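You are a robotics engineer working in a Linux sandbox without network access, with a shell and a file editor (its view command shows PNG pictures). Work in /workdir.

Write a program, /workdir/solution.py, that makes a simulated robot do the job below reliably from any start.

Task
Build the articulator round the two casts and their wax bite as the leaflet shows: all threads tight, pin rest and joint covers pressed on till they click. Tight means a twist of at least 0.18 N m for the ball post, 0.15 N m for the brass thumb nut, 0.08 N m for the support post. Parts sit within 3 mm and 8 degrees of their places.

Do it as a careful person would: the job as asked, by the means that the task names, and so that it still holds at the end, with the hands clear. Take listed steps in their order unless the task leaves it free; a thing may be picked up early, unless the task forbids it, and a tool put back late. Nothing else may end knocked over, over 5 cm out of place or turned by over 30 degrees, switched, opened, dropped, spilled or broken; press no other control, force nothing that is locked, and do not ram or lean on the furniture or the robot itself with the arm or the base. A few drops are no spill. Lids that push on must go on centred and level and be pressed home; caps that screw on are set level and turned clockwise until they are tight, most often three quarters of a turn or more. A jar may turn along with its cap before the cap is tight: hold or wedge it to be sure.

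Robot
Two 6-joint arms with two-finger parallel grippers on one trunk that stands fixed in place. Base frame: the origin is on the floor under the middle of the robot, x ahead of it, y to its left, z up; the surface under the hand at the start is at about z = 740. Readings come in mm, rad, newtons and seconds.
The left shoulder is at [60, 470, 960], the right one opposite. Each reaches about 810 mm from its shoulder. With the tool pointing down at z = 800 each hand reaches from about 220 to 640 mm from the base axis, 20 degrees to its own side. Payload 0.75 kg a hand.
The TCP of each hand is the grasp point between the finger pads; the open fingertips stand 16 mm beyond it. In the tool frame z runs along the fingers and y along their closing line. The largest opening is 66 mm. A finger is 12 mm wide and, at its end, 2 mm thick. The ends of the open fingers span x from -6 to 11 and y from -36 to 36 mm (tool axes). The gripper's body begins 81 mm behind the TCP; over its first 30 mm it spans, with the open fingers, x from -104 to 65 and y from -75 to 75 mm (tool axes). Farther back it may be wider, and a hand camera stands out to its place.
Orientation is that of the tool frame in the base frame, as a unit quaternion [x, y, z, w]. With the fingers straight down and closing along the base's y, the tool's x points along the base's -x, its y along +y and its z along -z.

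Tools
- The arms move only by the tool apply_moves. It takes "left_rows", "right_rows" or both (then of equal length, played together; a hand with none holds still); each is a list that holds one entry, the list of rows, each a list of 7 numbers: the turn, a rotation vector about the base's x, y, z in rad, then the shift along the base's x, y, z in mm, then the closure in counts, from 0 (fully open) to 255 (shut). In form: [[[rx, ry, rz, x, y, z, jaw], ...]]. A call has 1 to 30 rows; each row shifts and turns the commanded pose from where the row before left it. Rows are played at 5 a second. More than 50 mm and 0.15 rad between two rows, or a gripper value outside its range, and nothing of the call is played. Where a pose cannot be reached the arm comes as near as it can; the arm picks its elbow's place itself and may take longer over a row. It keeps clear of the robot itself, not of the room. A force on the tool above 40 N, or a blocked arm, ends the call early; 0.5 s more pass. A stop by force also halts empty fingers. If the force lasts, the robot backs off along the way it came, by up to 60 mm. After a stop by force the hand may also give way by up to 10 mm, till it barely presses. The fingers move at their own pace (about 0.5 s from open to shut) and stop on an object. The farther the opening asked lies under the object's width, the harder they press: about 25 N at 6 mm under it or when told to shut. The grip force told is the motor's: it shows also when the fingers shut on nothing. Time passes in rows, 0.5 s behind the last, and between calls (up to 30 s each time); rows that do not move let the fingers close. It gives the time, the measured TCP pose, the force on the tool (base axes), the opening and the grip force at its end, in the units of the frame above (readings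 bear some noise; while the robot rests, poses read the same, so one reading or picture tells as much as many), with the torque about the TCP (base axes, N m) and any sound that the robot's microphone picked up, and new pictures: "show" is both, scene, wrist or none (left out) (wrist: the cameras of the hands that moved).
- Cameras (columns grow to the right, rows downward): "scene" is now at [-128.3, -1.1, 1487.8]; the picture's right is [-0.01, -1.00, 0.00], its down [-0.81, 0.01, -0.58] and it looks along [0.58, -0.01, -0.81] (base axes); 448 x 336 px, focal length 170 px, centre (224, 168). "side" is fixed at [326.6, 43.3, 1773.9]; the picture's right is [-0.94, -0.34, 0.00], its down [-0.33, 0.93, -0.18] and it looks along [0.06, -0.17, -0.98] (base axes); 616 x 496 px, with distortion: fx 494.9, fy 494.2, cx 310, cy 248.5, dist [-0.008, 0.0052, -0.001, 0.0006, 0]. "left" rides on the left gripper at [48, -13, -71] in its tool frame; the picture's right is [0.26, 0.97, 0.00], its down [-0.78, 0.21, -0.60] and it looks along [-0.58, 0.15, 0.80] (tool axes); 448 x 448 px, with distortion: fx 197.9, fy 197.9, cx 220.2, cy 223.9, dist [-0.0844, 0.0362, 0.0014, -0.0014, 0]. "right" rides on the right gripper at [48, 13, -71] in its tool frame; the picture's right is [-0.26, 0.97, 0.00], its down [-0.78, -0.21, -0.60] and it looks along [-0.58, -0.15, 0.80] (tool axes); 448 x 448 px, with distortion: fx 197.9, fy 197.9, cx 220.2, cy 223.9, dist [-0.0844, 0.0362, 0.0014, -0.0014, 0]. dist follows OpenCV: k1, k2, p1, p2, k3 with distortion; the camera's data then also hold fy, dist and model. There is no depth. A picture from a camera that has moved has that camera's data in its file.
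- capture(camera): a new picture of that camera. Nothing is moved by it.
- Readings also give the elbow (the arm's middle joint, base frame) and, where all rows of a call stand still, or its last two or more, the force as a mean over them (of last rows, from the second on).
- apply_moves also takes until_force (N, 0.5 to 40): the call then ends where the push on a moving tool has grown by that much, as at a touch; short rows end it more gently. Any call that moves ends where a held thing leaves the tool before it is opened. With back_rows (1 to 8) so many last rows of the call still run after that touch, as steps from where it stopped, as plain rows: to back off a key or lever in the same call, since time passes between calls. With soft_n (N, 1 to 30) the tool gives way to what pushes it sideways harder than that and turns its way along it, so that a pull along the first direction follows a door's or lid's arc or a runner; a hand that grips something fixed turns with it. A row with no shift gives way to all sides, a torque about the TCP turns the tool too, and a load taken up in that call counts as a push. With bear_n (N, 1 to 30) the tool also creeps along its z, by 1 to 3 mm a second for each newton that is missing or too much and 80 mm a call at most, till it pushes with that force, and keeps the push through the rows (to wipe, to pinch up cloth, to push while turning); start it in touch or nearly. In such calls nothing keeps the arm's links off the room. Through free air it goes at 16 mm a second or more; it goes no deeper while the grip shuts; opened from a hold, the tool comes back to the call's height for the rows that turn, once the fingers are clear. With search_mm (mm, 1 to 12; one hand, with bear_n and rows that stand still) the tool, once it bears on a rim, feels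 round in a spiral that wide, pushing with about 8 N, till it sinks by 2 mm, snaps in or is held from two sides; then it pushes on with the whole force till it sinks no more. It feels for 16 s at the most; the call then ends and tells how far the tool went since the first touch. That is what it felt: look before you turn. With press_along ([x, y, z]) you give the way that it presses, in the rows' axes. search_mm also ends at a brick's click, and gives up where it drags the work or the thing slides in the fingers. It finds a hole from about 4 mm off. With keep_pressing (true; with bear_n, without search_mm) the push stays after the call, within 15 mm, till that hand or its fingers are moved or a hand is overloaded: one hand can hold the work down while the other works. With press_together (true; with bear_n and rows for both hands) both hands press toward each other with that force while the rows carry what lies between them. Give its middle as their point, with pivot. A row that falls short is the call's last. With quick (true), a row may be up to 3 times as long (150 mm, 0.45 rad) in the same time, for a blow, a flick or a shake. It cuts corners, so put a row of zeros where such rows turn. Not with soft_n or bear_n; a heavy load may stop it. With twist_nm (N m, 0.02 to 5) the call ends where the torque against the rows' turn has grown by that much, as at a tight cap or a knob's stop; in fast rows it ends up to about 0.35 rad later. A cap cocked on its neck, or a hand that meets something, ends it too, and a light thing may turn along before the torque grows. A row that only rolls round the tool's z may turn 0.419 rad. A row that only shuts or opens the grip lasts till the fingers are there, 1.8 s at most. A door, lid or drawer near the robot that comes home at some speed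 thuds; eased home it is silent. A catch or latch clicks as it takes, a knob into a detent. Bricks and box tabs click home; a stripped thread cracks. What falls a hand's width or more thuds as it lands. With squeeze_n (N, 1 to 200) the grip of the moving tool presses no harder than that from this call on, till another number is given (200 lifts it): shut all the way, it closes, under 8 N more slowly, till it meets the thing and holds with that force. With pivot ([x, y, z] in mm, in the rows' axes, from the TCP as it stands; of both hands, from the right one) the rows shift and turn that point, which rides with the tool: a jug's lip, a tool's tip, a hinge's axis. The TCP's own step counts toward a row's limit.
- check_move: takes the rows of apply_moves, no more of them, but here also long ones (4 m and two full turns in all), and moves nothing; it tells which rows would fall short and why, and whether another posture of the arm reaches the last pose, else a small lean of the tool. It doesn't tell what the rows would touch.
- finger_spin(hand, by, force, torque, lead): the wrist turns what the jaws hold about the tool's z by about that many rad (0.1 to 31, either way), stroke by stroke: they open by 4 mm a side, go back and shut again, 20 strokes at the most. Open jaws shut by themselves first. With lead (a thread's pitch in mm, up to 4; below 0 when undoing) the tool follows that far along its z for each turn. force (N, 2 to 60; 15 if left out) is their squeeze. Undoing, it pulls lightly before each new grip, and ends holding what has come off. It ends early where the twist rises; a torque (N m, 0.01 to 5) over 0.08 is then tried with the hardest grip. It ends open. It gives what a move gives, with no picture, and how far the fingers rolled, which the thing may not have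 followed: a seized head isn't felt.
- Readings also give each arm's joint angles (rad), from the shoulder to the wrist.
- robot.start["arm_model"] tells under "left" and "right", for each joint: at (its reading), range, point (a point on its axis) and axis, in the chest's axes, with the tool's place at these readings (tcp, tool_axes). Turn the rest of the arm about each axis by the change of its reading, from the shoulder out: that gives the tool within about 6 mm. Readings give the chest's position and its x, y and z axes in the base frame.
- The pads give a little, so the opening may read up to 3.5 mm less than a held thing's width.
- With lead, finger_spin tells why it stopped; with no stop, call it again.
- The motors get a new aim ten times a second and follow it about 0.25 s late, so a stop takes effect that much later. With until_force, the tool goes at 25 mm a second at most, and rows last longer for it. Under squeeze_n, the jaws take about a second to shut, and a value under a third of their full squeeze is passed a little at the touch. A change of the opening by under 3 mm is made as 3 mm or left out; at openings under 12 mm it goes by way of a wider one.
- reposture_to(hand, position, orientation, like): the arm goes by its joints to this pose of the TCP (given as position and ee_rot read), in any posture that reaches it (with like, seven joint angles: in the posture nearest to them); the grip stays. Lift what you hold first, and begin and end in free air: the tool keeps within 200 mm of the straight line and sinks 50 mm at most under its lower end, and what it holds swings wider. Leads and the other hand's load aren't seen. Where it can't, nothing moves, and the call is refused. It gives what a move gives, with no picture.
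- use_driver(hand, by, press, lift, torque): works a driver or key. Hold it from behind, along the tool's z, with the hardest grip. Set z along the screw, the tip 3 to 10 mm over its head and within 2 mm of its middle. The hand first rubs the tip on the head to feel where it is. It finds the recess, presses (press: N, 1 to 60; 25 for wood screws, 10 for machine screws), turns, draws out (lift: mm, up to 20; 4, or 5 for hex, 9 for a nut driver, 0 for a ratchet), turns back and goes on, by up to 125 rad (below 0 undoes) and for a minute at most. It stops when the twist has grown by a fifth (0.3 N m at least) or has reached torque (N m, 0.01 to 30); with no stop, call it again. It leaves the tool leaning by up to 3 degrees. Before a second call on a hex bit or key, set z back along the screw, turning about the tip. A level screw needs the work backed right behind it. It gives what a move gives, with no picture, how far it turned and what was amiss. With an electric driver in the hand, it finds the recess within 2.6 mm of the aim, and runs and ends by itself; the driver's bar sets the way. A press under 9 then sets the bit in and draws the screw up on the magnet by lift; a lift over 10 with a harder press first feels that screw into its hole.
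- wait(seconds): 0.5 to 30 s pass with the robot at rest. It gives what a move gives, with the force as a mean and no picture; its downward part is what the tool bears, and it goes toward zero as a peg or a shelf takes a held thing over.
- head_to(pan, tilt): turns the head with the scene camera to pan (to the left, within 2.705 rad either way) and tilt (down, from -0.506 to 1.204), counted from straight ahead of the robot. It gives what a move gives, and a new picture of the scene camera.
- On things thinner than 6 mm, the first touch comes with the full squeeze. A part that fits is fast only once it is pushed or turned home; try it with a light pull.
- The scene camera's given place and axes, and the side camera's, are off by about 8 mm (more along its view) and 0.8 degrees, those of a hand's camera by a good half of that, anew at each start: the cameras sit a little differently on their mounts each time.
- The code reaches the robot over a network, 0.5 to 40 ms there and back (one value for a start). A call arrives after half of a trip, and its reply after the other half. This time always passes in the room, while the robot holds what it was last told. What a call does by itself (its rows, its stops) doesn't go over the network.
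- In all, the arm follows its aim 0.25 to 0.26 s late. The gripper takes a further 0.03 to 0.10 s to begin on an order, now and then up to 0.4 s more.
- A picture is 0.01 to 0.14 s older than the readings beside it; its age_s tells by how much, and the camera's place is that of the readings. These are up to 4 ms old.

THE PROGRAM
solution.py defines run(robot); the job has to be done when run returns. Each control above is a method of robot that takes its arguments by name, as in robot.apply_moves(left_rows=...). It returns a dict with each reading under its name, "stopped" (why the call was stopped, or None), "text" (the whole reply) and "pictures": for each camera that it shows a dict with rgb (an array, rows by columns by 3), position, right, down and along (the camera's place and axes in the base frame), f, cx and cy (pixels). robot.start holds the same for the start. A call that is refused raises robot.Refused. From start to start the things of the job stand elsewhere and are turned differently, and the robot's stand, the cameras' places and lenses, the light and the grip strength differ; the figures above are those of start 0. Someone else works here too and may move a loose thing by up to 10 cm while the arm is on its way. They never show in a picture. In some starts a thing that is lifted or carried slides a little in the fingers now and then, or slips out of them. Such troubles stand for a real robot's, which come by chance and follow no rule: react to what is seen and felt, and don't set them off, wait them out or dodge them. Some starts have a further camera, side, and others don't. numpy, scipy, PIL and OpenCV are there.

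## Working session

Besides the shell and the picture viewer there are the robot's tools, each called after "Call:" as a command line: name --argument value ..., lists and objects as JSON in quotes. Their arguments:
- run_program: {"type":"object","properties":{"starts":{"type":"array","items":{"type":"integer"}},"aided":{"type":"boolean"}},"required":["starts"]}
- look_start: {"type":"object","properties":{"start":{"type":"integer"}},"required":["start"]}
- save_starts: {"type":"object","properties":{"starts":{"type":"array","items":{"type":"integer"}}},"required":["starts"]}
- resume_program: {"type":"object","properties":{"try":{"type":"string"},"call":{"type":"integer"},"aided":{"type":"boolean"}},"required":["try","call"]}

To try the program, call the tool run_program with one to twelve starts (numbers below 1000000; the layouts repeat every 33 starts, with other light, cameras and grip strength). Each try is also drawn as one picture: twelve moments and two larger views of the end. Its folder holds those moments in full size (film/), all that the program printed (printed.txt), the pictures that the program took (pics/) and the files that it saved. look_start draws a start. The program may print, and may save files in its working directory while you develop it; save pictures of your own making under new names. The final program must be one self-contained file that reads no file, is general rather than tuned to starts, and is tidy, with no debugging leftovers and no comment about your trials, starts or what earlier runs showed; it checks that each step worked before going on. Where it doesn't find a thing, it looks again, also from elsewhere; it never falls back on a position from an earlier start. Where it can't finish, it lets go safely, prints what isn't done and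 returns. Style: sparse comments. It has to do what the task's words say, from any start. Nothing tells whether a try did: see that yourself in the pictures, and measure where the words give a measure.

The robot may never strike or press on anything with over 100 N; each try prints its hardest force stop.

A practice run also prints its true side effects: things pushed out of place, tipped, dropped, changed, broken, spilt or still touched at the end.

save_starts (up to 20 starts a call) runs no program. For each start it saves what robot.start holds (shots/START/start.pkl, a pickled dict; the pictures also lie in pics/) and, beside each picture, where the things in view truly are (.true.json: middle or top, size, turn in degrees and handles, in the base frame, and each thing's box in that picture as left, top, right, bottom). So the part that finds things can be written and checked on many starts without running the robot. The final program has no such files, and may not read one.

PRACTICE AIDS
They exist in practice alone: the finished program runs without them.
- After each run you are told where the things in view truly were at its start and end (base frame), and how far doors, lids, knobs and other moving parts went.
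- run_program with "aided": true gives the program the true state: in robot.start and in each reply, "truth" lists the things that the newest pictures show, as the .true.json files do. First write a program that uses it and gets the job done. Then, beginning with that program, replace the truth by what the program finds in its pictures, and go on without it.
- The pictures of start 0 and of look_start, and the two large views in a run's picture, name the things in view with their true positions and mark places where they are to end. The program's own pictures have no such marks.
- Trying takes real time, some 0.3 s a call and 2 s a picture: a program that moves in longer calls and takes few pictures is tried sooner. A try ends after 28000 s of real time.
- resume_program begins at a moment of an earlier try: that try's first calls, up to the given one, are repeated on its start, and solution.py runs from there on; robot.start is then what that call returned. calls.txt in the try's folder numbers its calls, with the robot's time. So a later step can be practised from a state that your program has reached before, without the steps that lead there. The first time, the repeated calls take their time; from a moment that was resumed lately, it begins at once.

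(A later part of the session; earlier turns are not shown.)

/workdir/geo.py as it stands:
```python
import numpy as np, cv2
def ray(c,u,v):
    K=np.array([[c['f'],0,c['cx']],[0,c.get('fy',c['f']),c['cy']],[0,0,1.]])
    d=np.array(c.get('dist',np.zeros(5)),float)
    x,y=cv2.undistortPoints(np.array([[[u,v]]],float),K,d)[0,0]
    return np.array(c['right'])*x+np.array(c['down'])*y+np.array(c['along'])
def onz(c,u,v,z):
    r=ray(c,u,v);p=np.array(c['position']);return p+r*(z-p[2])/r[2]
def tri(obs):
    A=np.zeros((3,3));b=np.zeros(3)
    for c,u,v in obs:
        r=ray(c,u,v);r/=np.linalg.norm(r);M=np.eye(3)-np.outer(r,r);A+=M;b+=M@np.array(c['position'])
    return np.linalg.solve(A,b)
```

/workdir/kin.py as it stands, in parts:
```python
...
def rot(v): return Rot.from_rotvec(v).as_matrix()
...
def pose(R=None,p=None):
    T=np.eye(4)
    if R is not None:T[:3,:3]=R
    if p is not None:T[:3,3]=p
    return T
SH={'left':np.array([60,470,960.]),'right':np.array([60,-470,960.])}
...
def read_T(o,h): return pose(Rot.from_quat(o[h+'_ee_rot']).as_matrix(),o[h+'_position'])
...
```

View /workdir/v/a.png

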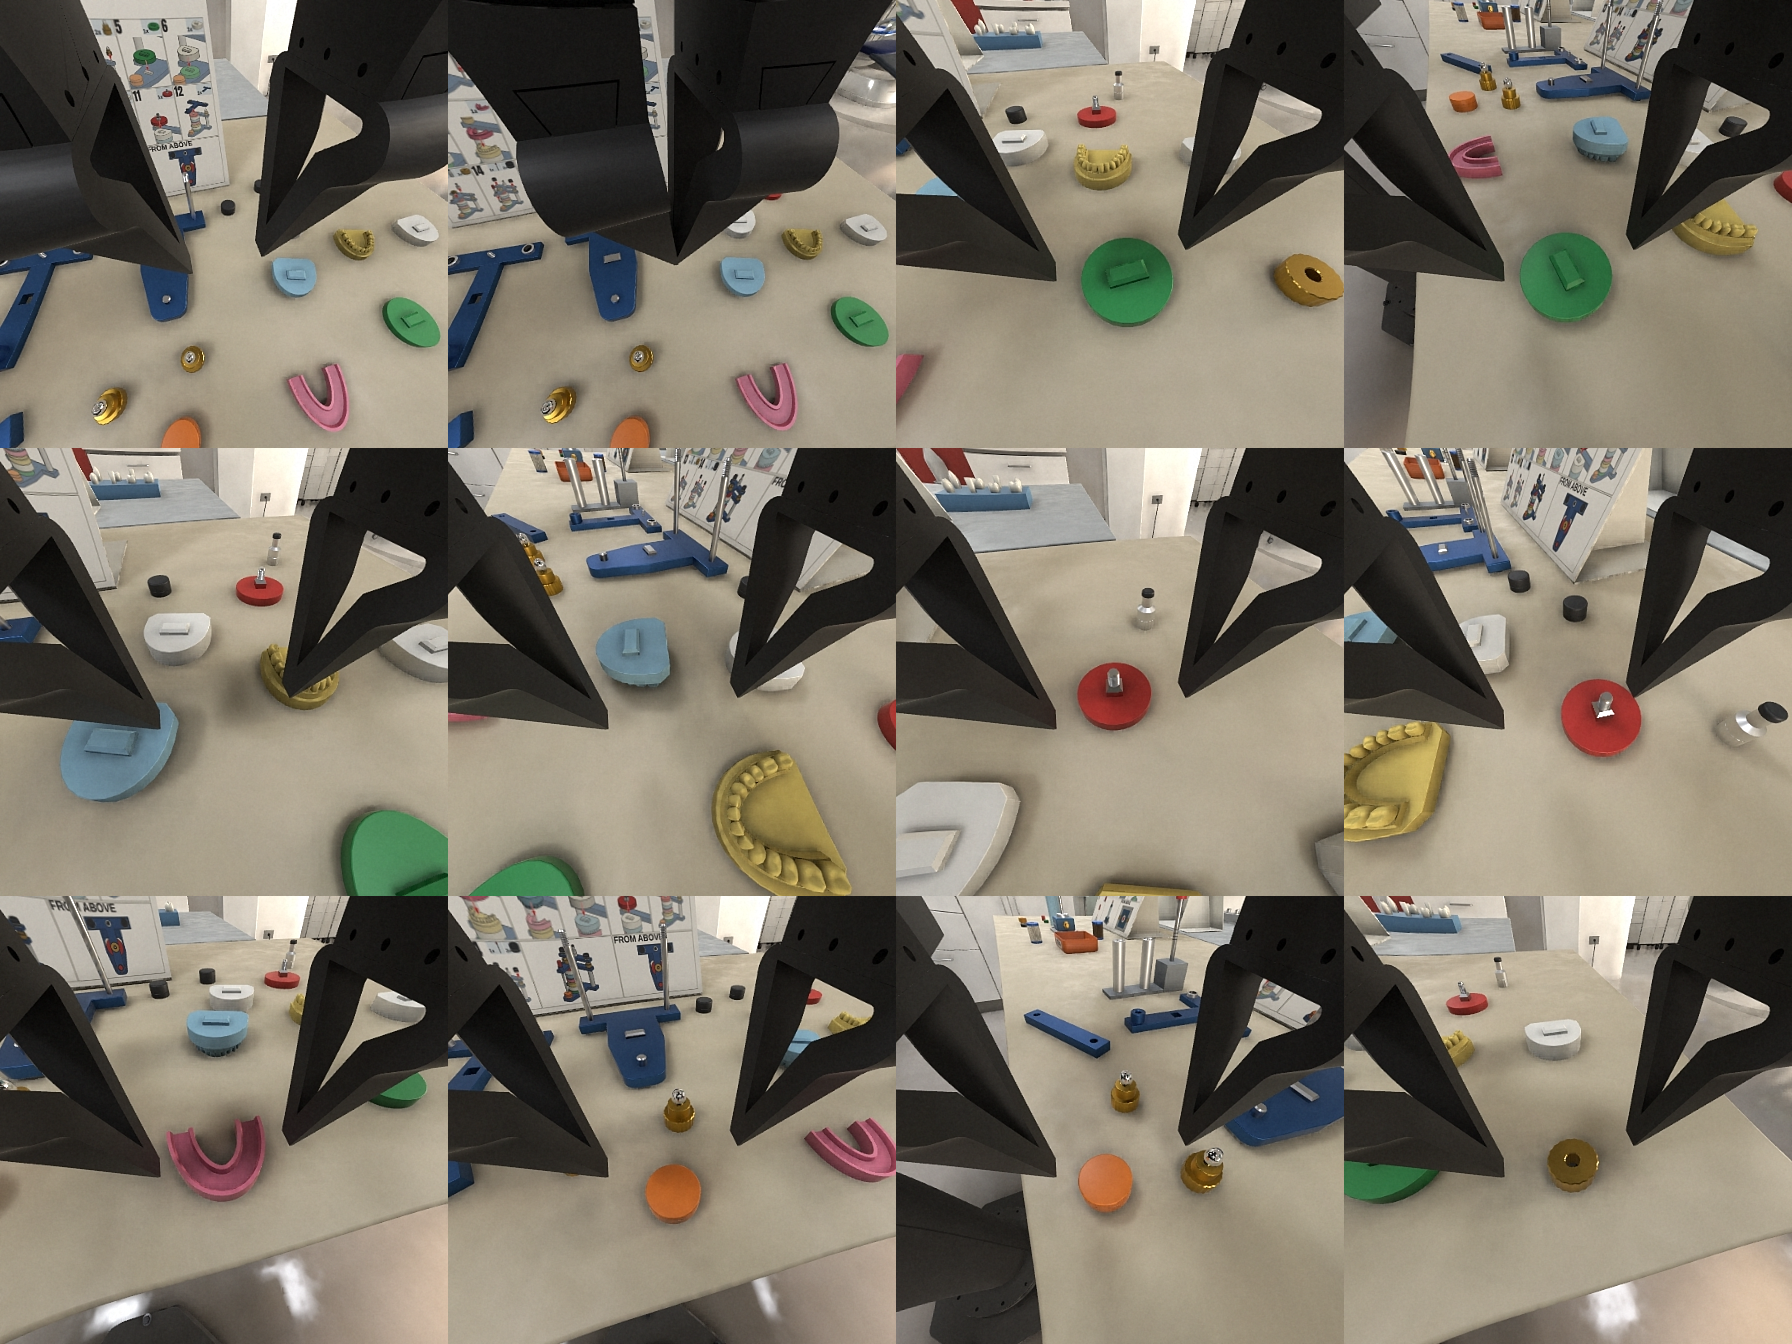

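View /workdir/v/b.png

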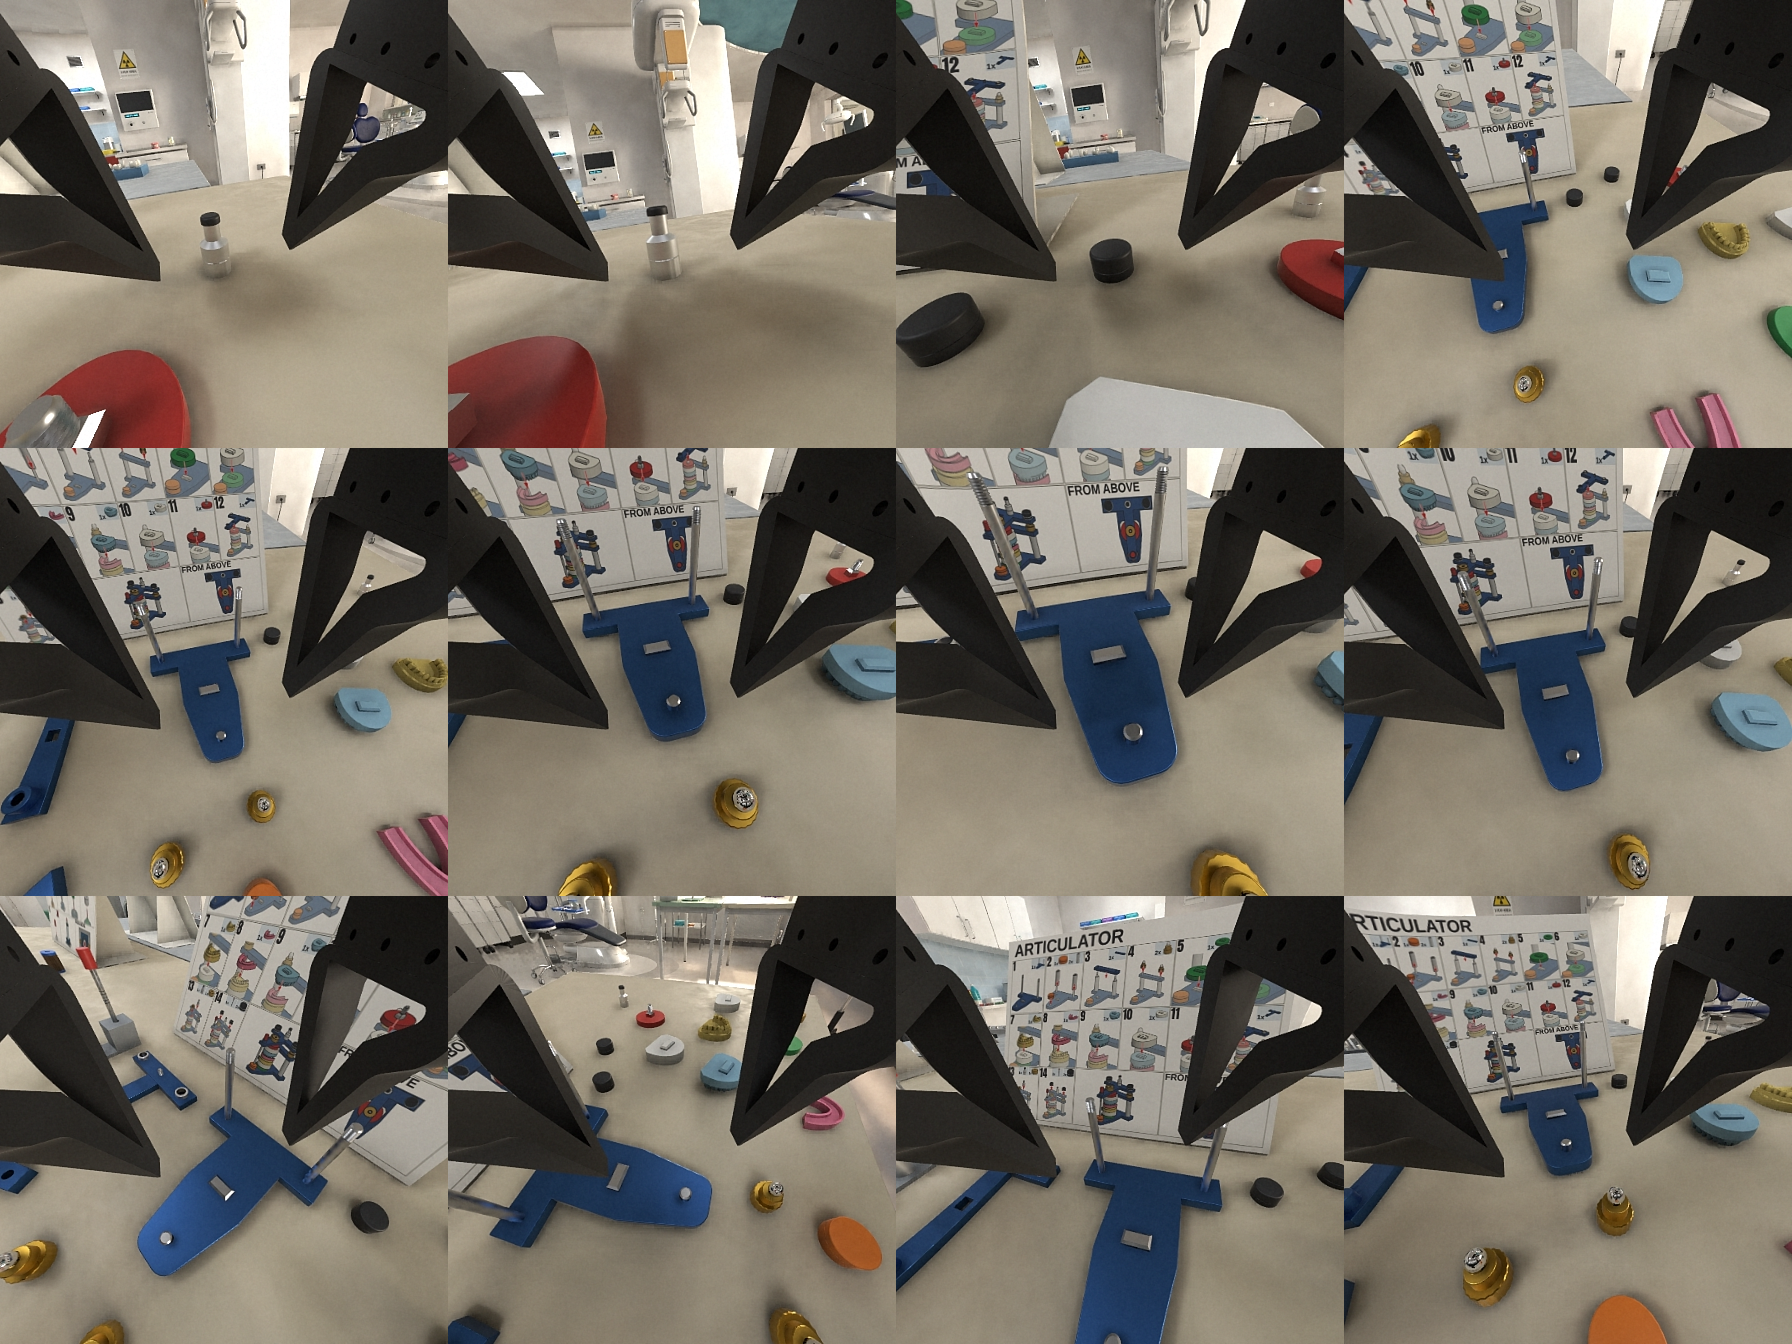

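View /workdir/v/c.png

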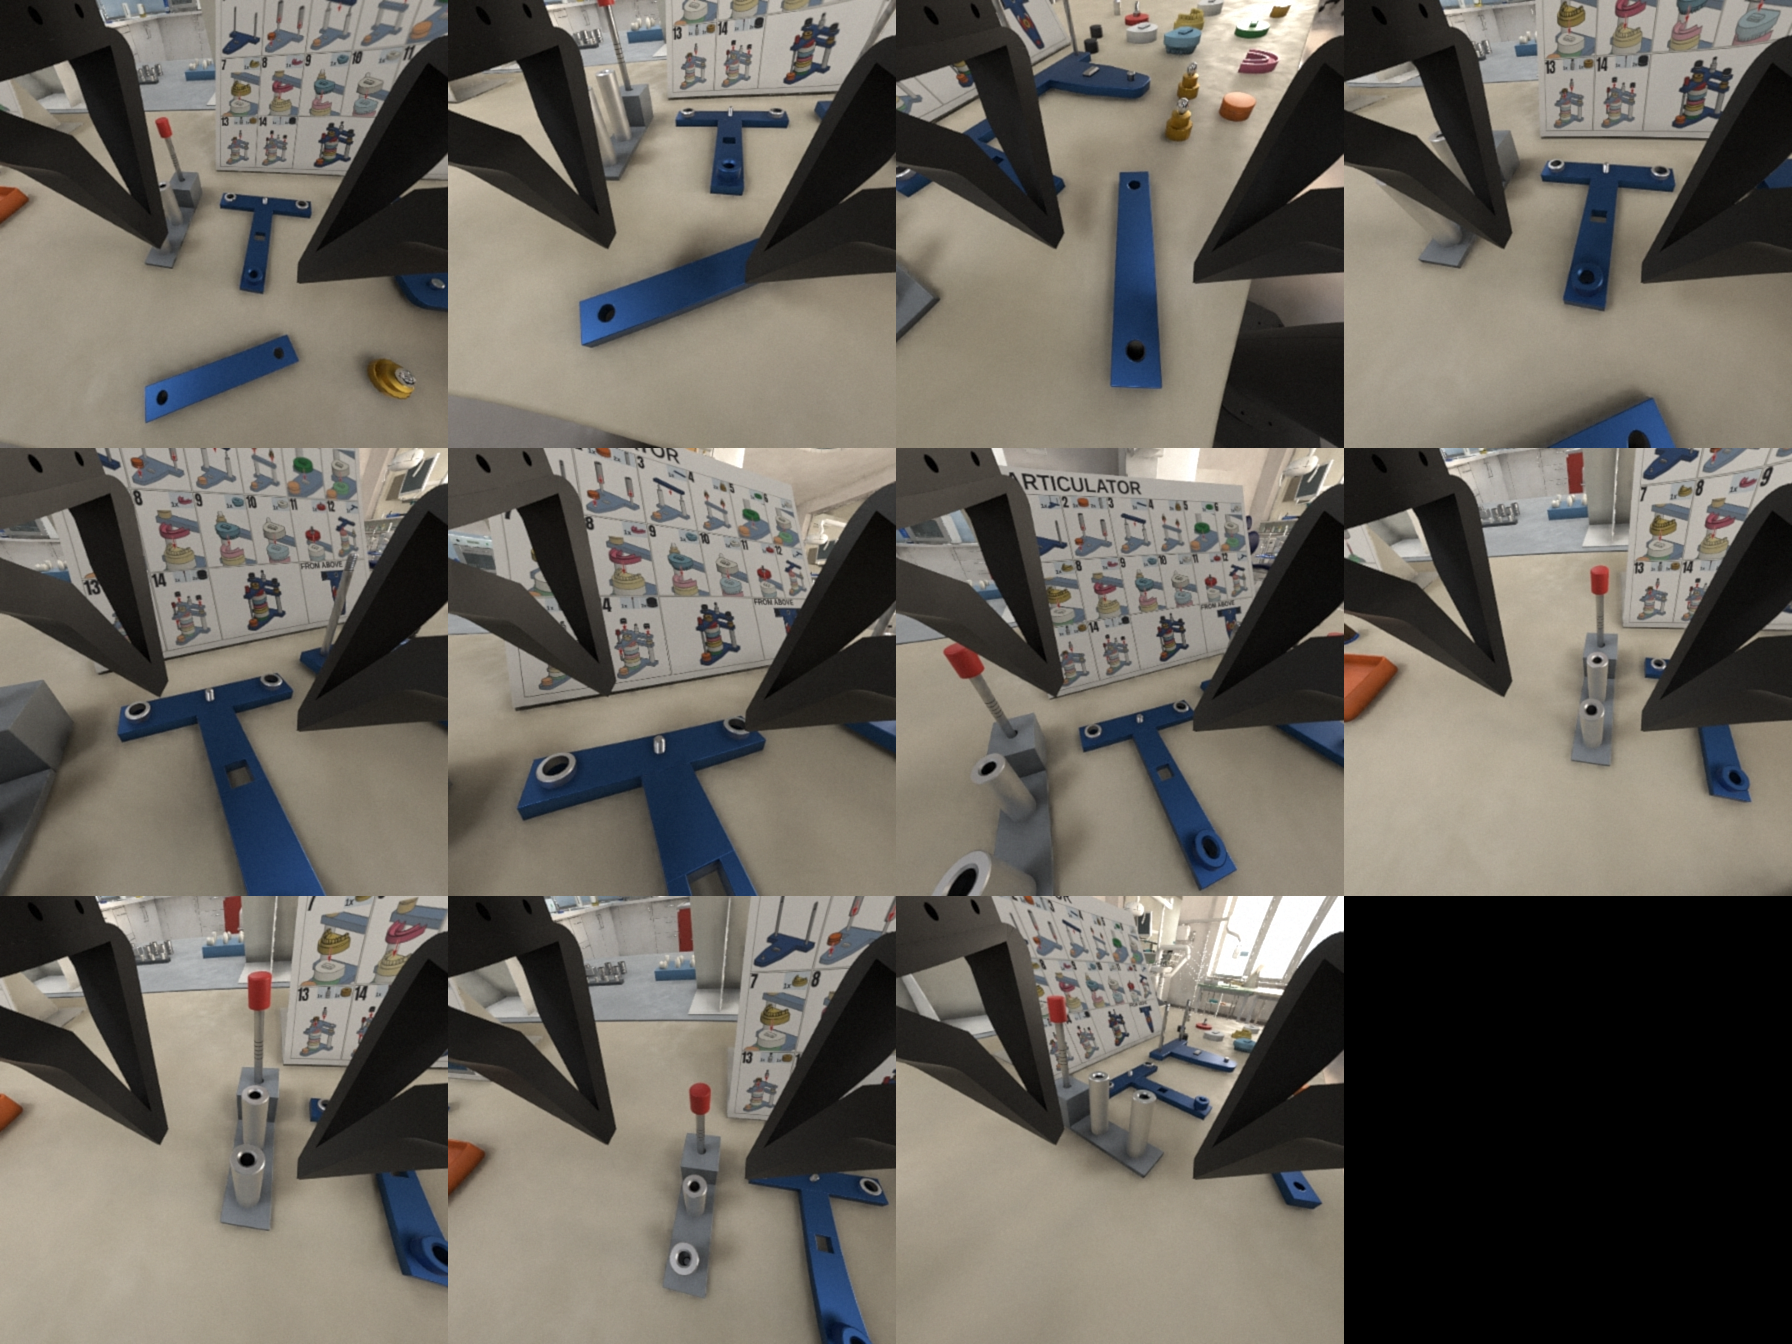

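```bash
cd /workdir; cat > vu.py <<'E'
import numpy as np, cv2, pickle
def load(run):
    import glob
    return pickle.load(open(glob.glob(f'/workdir/runs/{run:03d}_*/log.pkl')[0],'rb'))
def shots(log):
    out=[];last=log[0][2]
    for n,kw,o in log[1:]:
        if 'left_position' in o:last=o
        if n=='capture':
            h=kw['camera'];out.append(dict(h=h,pic=o['pictures'][h],read=last,tag=o.get('tag'),truth=o.get('truth')))
    return out
def crop(rgb,x0,y0,x1,y1,s,gamma=1,grid=20):
    a=rgb[y0:y1,x0:x1,::-1].astype(np.float32)/255
    a=cv2.resize(a,None,fx=s,fy=s,interpolation=cv2.INTER_CUBIC).clip(0,1)**gamma
    a=(a*255).astype(np.uint8).copy()
    if grid:
        for x in range(-(-x0//grid)*grid,x1,grid):
            X=int((x-x0+.5)*s);cv2.line(a,(X,0),(X,8),(0,255,255));cv2.putText(a,str(x),(X-10,20),0,.35,(0,255,255))
            for y in range(-(-y0//grid)*grid,y1,grid): cv2.circle(a,(X,int((y-y0+.5)*s)),1,(0,255,255),-1)
        for y in range(-(-y0//grid)*grid,y1,grid):
            Y=int((y-y0+.5)*s);cv2.line(a,(0,Y),(8,Y),(0,255,255));cv2.putText(a,str(y),(10,Y+4),0,.35,(0,255,255))
    return a
def sheet(ims,f,w=3):
    H=max(i.shape[0] for i in ims);W=max(i.shape[1] for i in ims)
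    ims=[np.pad(i,((0,H-i.shape[0]),(0,W-i.shape[1]),(0,0))) for i in ims]
    while len(ims)%w:ims.append(ims[0]*0)
    cv2.imwrite(f,np.vstack([np.hstack(ims[i:i+w]) for i in range(0,len(ims),w)]))
E
python3 - <<'E'
from vu import *
S=shots(load(5))
sheet([crop(S[i]['pic']['rgb'],0,150,448,448,2,.55) for i in (6,2,3,4)],'v/a.png',2)
log=load(5)
q=np.array([o['right_joint angles'] for n,k,o in log if 'right_joint angles' in o and o.get('tag')=='deadband'])
print(sorted(set(q[:,1])),sorted(set(q[:,0])))
E
```

```text
[np.float64(0.377), np.float64(0.38), np.float64(0.386), np.float64(0.387), np.float64(0.389), np.float64(0.391), np.float64(0.393), np.float64(0.394), np.float64(0.396), np.float64(0.398), np.float64(0.401), np.float64(0.407), np.float64(0.408), np.float64(0.41), np.float64(0.412), np.float64(0.417), np.float64(0.419), np.float64(0.428)] [np.float64(0.607), np.float64(0.611), np.float64(0.613), np.float64(0.614), np.float64(0.618), np.float64(0.621), np.float64(0.623), np.float64(0.625), np.float64(0.627), np.float64(0.628), np.float64(0.634), np.float64(0.635), np.float64(0.637), np.float64(0.639), np.float64(0.641), np.float64(0.642), np.float64(0.646), np.float64(0.648), np.float64(0.649), np.float64(0.653)]
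```

View /workdir/v/a.png

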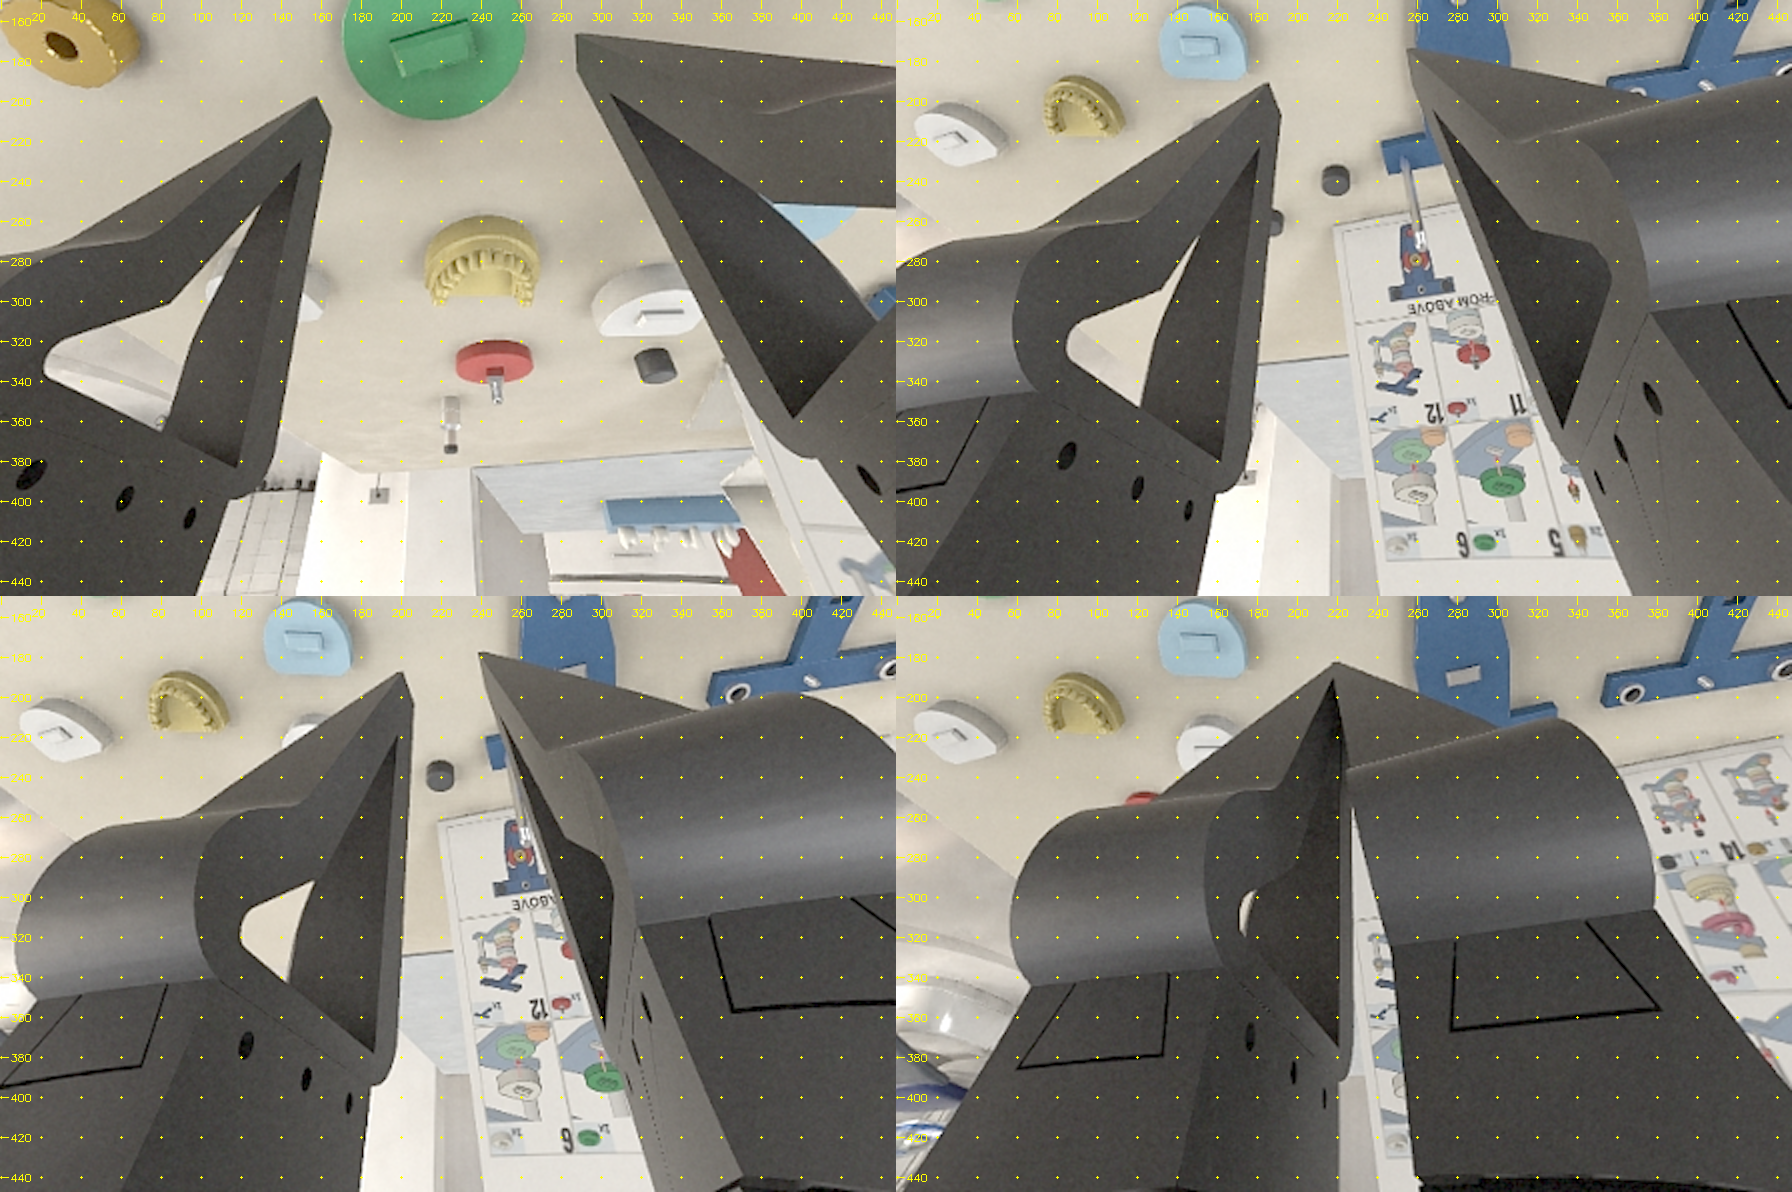

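```bash
cd /workdir; python3 - <<'E'
from vu import *
from kin import *
from geo import *
np.set_printoptions(precision=4,suppress=True,linewidth=200)
for h in SH:
  Xs=[]
  for s in range(33):
    d=pickle.load(open(f'shots/{s}/start.pkl','rb'));c=d['pictures'][h]
    C=pose(np.array([c['right'],c['down'],c['along']]).T,c['position'])
    X=np.linalg.inv(read_T(d,h))@C;Xs.append(np.r_[X[:3,3],Rot.from_matrix(X[:3,:3]).as_rotvec()])
  print(h,np.mean(Xs,0),np.std(Xs,0))
S=shots(load(5))
c=dict(S[0]['pic']);X=np.mean(Xs,0);R=rot(X[3:]);c.update(right=R[:,0],down=R[:,1],along=R[:,2])
def T(sg,obs):
    o=[(dict(c,position=X[:3]-[0,sg*w/2,0]),u,v) for w,u,v in obs];return tri(o).round(1)
for n,sg,obs in [('tipnear',-1,[(66,158,198.5),(35,186.5,191.5),(19,200.5,187.5)]),('tipfar',-1,[(66,165,213),(35,192.5,207),(19,206.5,203)]),
 ('corner',-1,[(66,118,383),(35,162.5,380),(19,186.5,377)]),('kink',-1,[(66,84,301),(35,133,294),(19,157,292)]),
 ('h1',-1,[(66,15,386),(35,85,377),(19,123,374),(0,176,369)]),('h2',-1,[(66,62,398),(35,120,393),(19,153,391),(0,198.5,387)]),('h3',-1,[(66,94,408),(35,146,404.5),(19,174,403),(0,213.5,400)]),
 ('Btipnear',1,[(66,288,166.5),(35,256,174),(19,239,177.5)]),('Btipfar',1,[(66,288,184.5),(35,257.5,191)]),('Bcorner',1,[(66,396.5,358.5),(35,333,363),(19,302,366)]),
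 ('Bh1',1,[(35,378,348),(19,323,354)]),('Bh3',1,[(66,434,388),(35,351,390)])]:
    print(n,T(sg,obs))
ims=[]
for s in range(12):
    d=pickle.load(open(f'shots/{s}/start.pkl','rb'))
    ims.append(d['pictures']['right' if s<8 else 'left']['rgb'][...,::-1])
sheet(ims,'v/a.png',4)
E
```

```text
left [ 48.7039 -12.9027 -69.9214  -0.5438  -0.4187   1.2641] [0.3244 0.1547 0.2335 0.0011 0.0011 0.0013]
right [ 47.8565  12.6907 -70.4221  -0.4483  -0.5821   1.7594] [0.4722 0.2158 0.626  0.0014 0.0014 0.0012]
tipnear [ 7.4  1.5 19.7]
tipfar [-1.1  2.  18.2]
corner [-18.4  -5.7 -52. ]
kink [  8.8  -5.1 -39.6]
h1 [ 12.7  -4.4 -59.4]
h2 [  1.1  -4.5 -59.3]
h3 [-10.6  -4.7 -59.2]
Btipnear [ 8.   2.2 19. ]
Btipfar [-1.9  1.7 20. ]
Bcorner [-18.2   9.1 -52. ]
Bh1 [ 11.   10.1 -58.8]
Bh3 [-12.7   9.5 -58.7]
```

View /workdir/v/a.png

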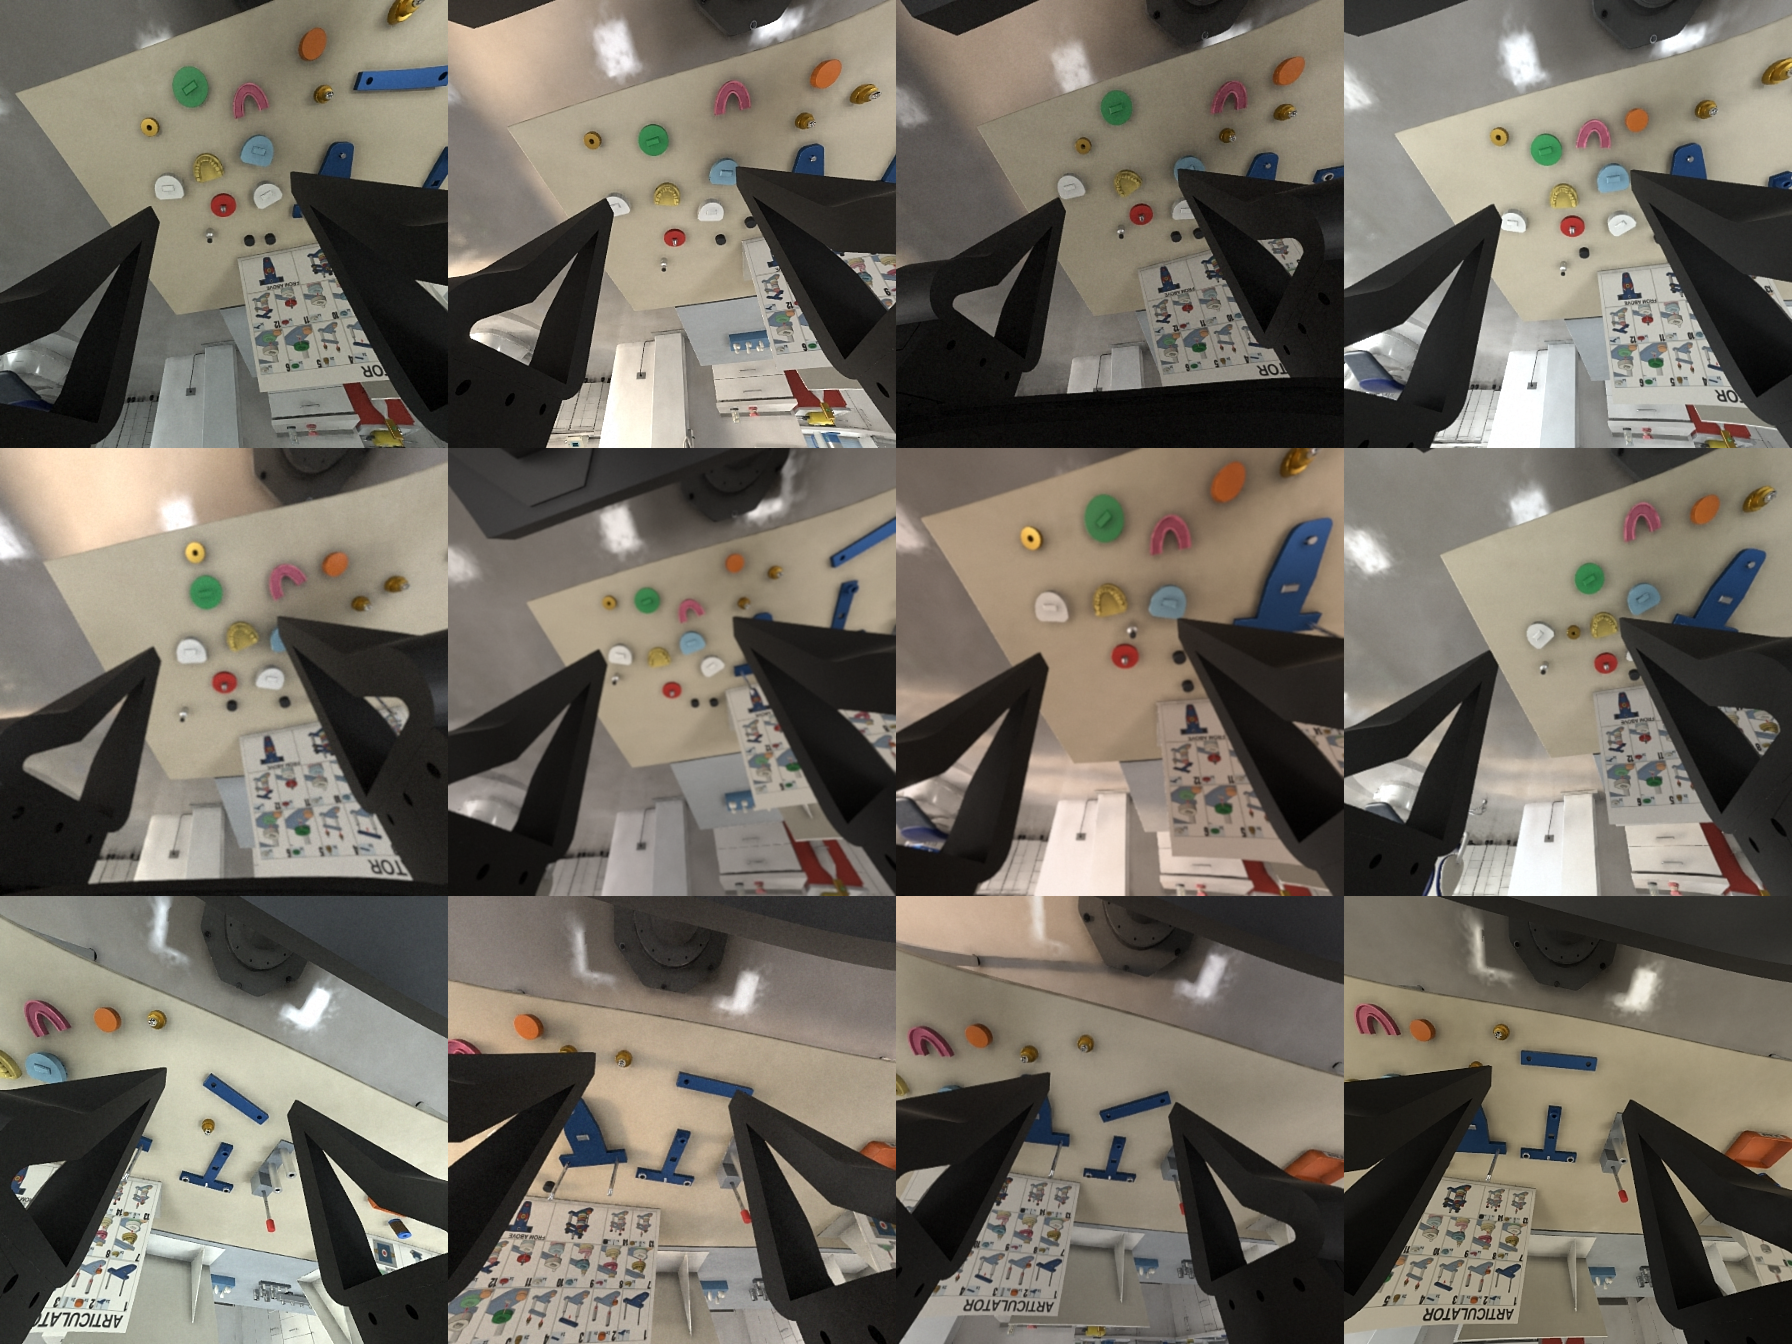

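```bash
cd /workdir; cat > fitfinger.py <<'E'
from vu import *
from kin import *
from scipy.optimize import least_squares
from scipy.sparse import lil_matrix
np.set_printoptions(precision=2,suppress=True,linewidth=200)
NOM={'left':pose(rot([-0.5438,-0.4187,1.2641]),[48.3,-12.8,-70.2]),'right':pose(rot([-0.4483,-0.5821,1.7594]),[48.3,12.8,-70.2])}
K=np.array([[197.9,0,220.2],[0,197.9,223.9],[0,0,1]]);D=np.array([-0.0844,0.0362,0.0014,-0.0014,0])
def proj(P):
    x,y=P[:,0]/P[:,2],P[:,1]/P[:,2];r=x*x+y*y;k=1+D[0]*r+D[1]*r*r
    return np.c_[(x*k+2*D[2]*x*y+D[3]*(r+2*x*x))*197.9+220.2,(y*k+D[2]*(r+2*y*y)+2*D[3]*x*y)*197.9+223.9]
def unproj(u): 
    m=cv2.undistortPointsIter(np.array(u,float).reshape(-1,1,2),K,D,None,None,(3,30,1e-9))[:,0];return np.c_[m,np.ones(len(m))]
def cam(h,x): return NOM[h]@pose(rot(x[3:]),x[:3])
if __name__=='__main__':
    C=NOM['right'].copy();C[:3,3]=[47.86,12.69-1.8,-70.42-3.3]
    def plane(u,v,sg,w):
        r=C[:3,:3]@unproj([[u,v]])[0];r[1]*=sg;p=C[:3,3]*[1,sg,1]-[0,w/2,0]
        n=np.array([0,1,.1]);t=(1.6-n@p)/(n@r);return (p+t*r).round(1)
    for u,v in [(158,198.5),(165,213),(150,300),(137,372),(130,392),(150,229),(118,383),(84,301),(73,268),(22,333),(70,358)]:print((u,v),plane(u,v,-1,66))
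    for u,v in [(288,166.5),(288,184.5),(340,283),(385,362),(304.5,195.5),(396.5,358.5),(382,206)]:print((u,v),plane(u,v,1,66))
    def pl(sg,w,a,b):
        r=unproj([a,b])@C[:3,:3].T;r[:,1]*=sg;p=C[:3,3]*[1,sg,1]-[0,w/2,0];n=np.cross(r[0],r[1]);n/=np.linalg.norm(n);return n,n@p
    def line(obs,ax,vals):
        A=[pl(*o) for o in obs]
        for v in vals: print('  ',np.linalg.lstsq(np.array([a[0] for a in A]+[np.eye(3)[ax]*10]),np.array([a[1] for a in A]+[v*10]),rcond=None)[0])
    print('E2');line([(-1,66,(165,213),(137,372)),(1,66,(288,184.5),(385,362)),(-1,19,(206.5,203),(197,380))],2,[16,-50])
    print('E3');line([(-1,66,(158,198.5),(30,274)),(1,66,(288,166.5),(447,182)),(-1,19,(200.5,187.5),(95,259)),(1,19,(239,177.5),(352,208))],2,[16,-35])
    print('E4');line([(-1,0,(95,257),(160,248)),(1,0,(240,231),(320,213)),(1,35,(320,215),(447,190)),(-1,35,(25,270),(70,265))],1,[10,30])
    print('E5 far inner wall');line([(-1,66,(132,248),(95,315)),(-1,19,(156,292),(144,345)),(-1,35,(150,268),(128,330)),(1,66,(385,250),(435,298))],2,[0,-40])
    for u,v in [(60,300),(95,257),(65,342)]:print(np.round(unproj([[u,v]])@C[:3,:3].T,2))
E
python3 fitfinger.py
```

```text
(158, 198.5) [ 7.7  0.  15.7]
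(165, 213) [-1.4  0.1 15.4]
(150, 300) [-17.3   4.3 -26.7]
(137, 372) [-25.6   6.6 -50.5]
(130, 392) [-25.7   7.2 -56.2]
(150, 229) [ 2.   1.8 -2.3]
(118, 383) [-17.9   7.2 -55.5]
(84, 301) [  9.8   5.9 -43.5]
(73, 268) [ 18.7   5.5 -39. ]
(22, 333) [ 17.8   7.1 -55.4]
(70, 358) [  3.6   7.1 -55.5]
(288, 166.5) [ 8.3  0.1 14.8]
(288, 184.5) [-2.  -0.1 16.7]
(340, 283) [-19.3   4.7 -31.2]
(385, 362) [-25.3   7.  -54.2]
(304.5, 195.5) [ 1.6  1.8 -2.1]
(396.5, 358.5) [-18.1   7.2 -55.5]
(382, 206) [ 19.2   5.6 -39.6]
E2
   [-0.43 -0.48 16.  ]
   [-26.99   7.62 -50.  ]
E3
   [ 7.18  1.95 16.  ]
   [ 17.23  24.63 -35.  ]
E4
   [ 25.09  10.   -45.55]
   [ 14.32  30.   -31.85]
E5 far inner wall
   [-13.16  23.03  -0.  ]
   [ -6.23  17.35 -40.  ]
[[-0.67 -1.05  0.56]]
[[-0.54 -0.82  0.7 ]]
[[-0.85 -1.07  0.43]]
```

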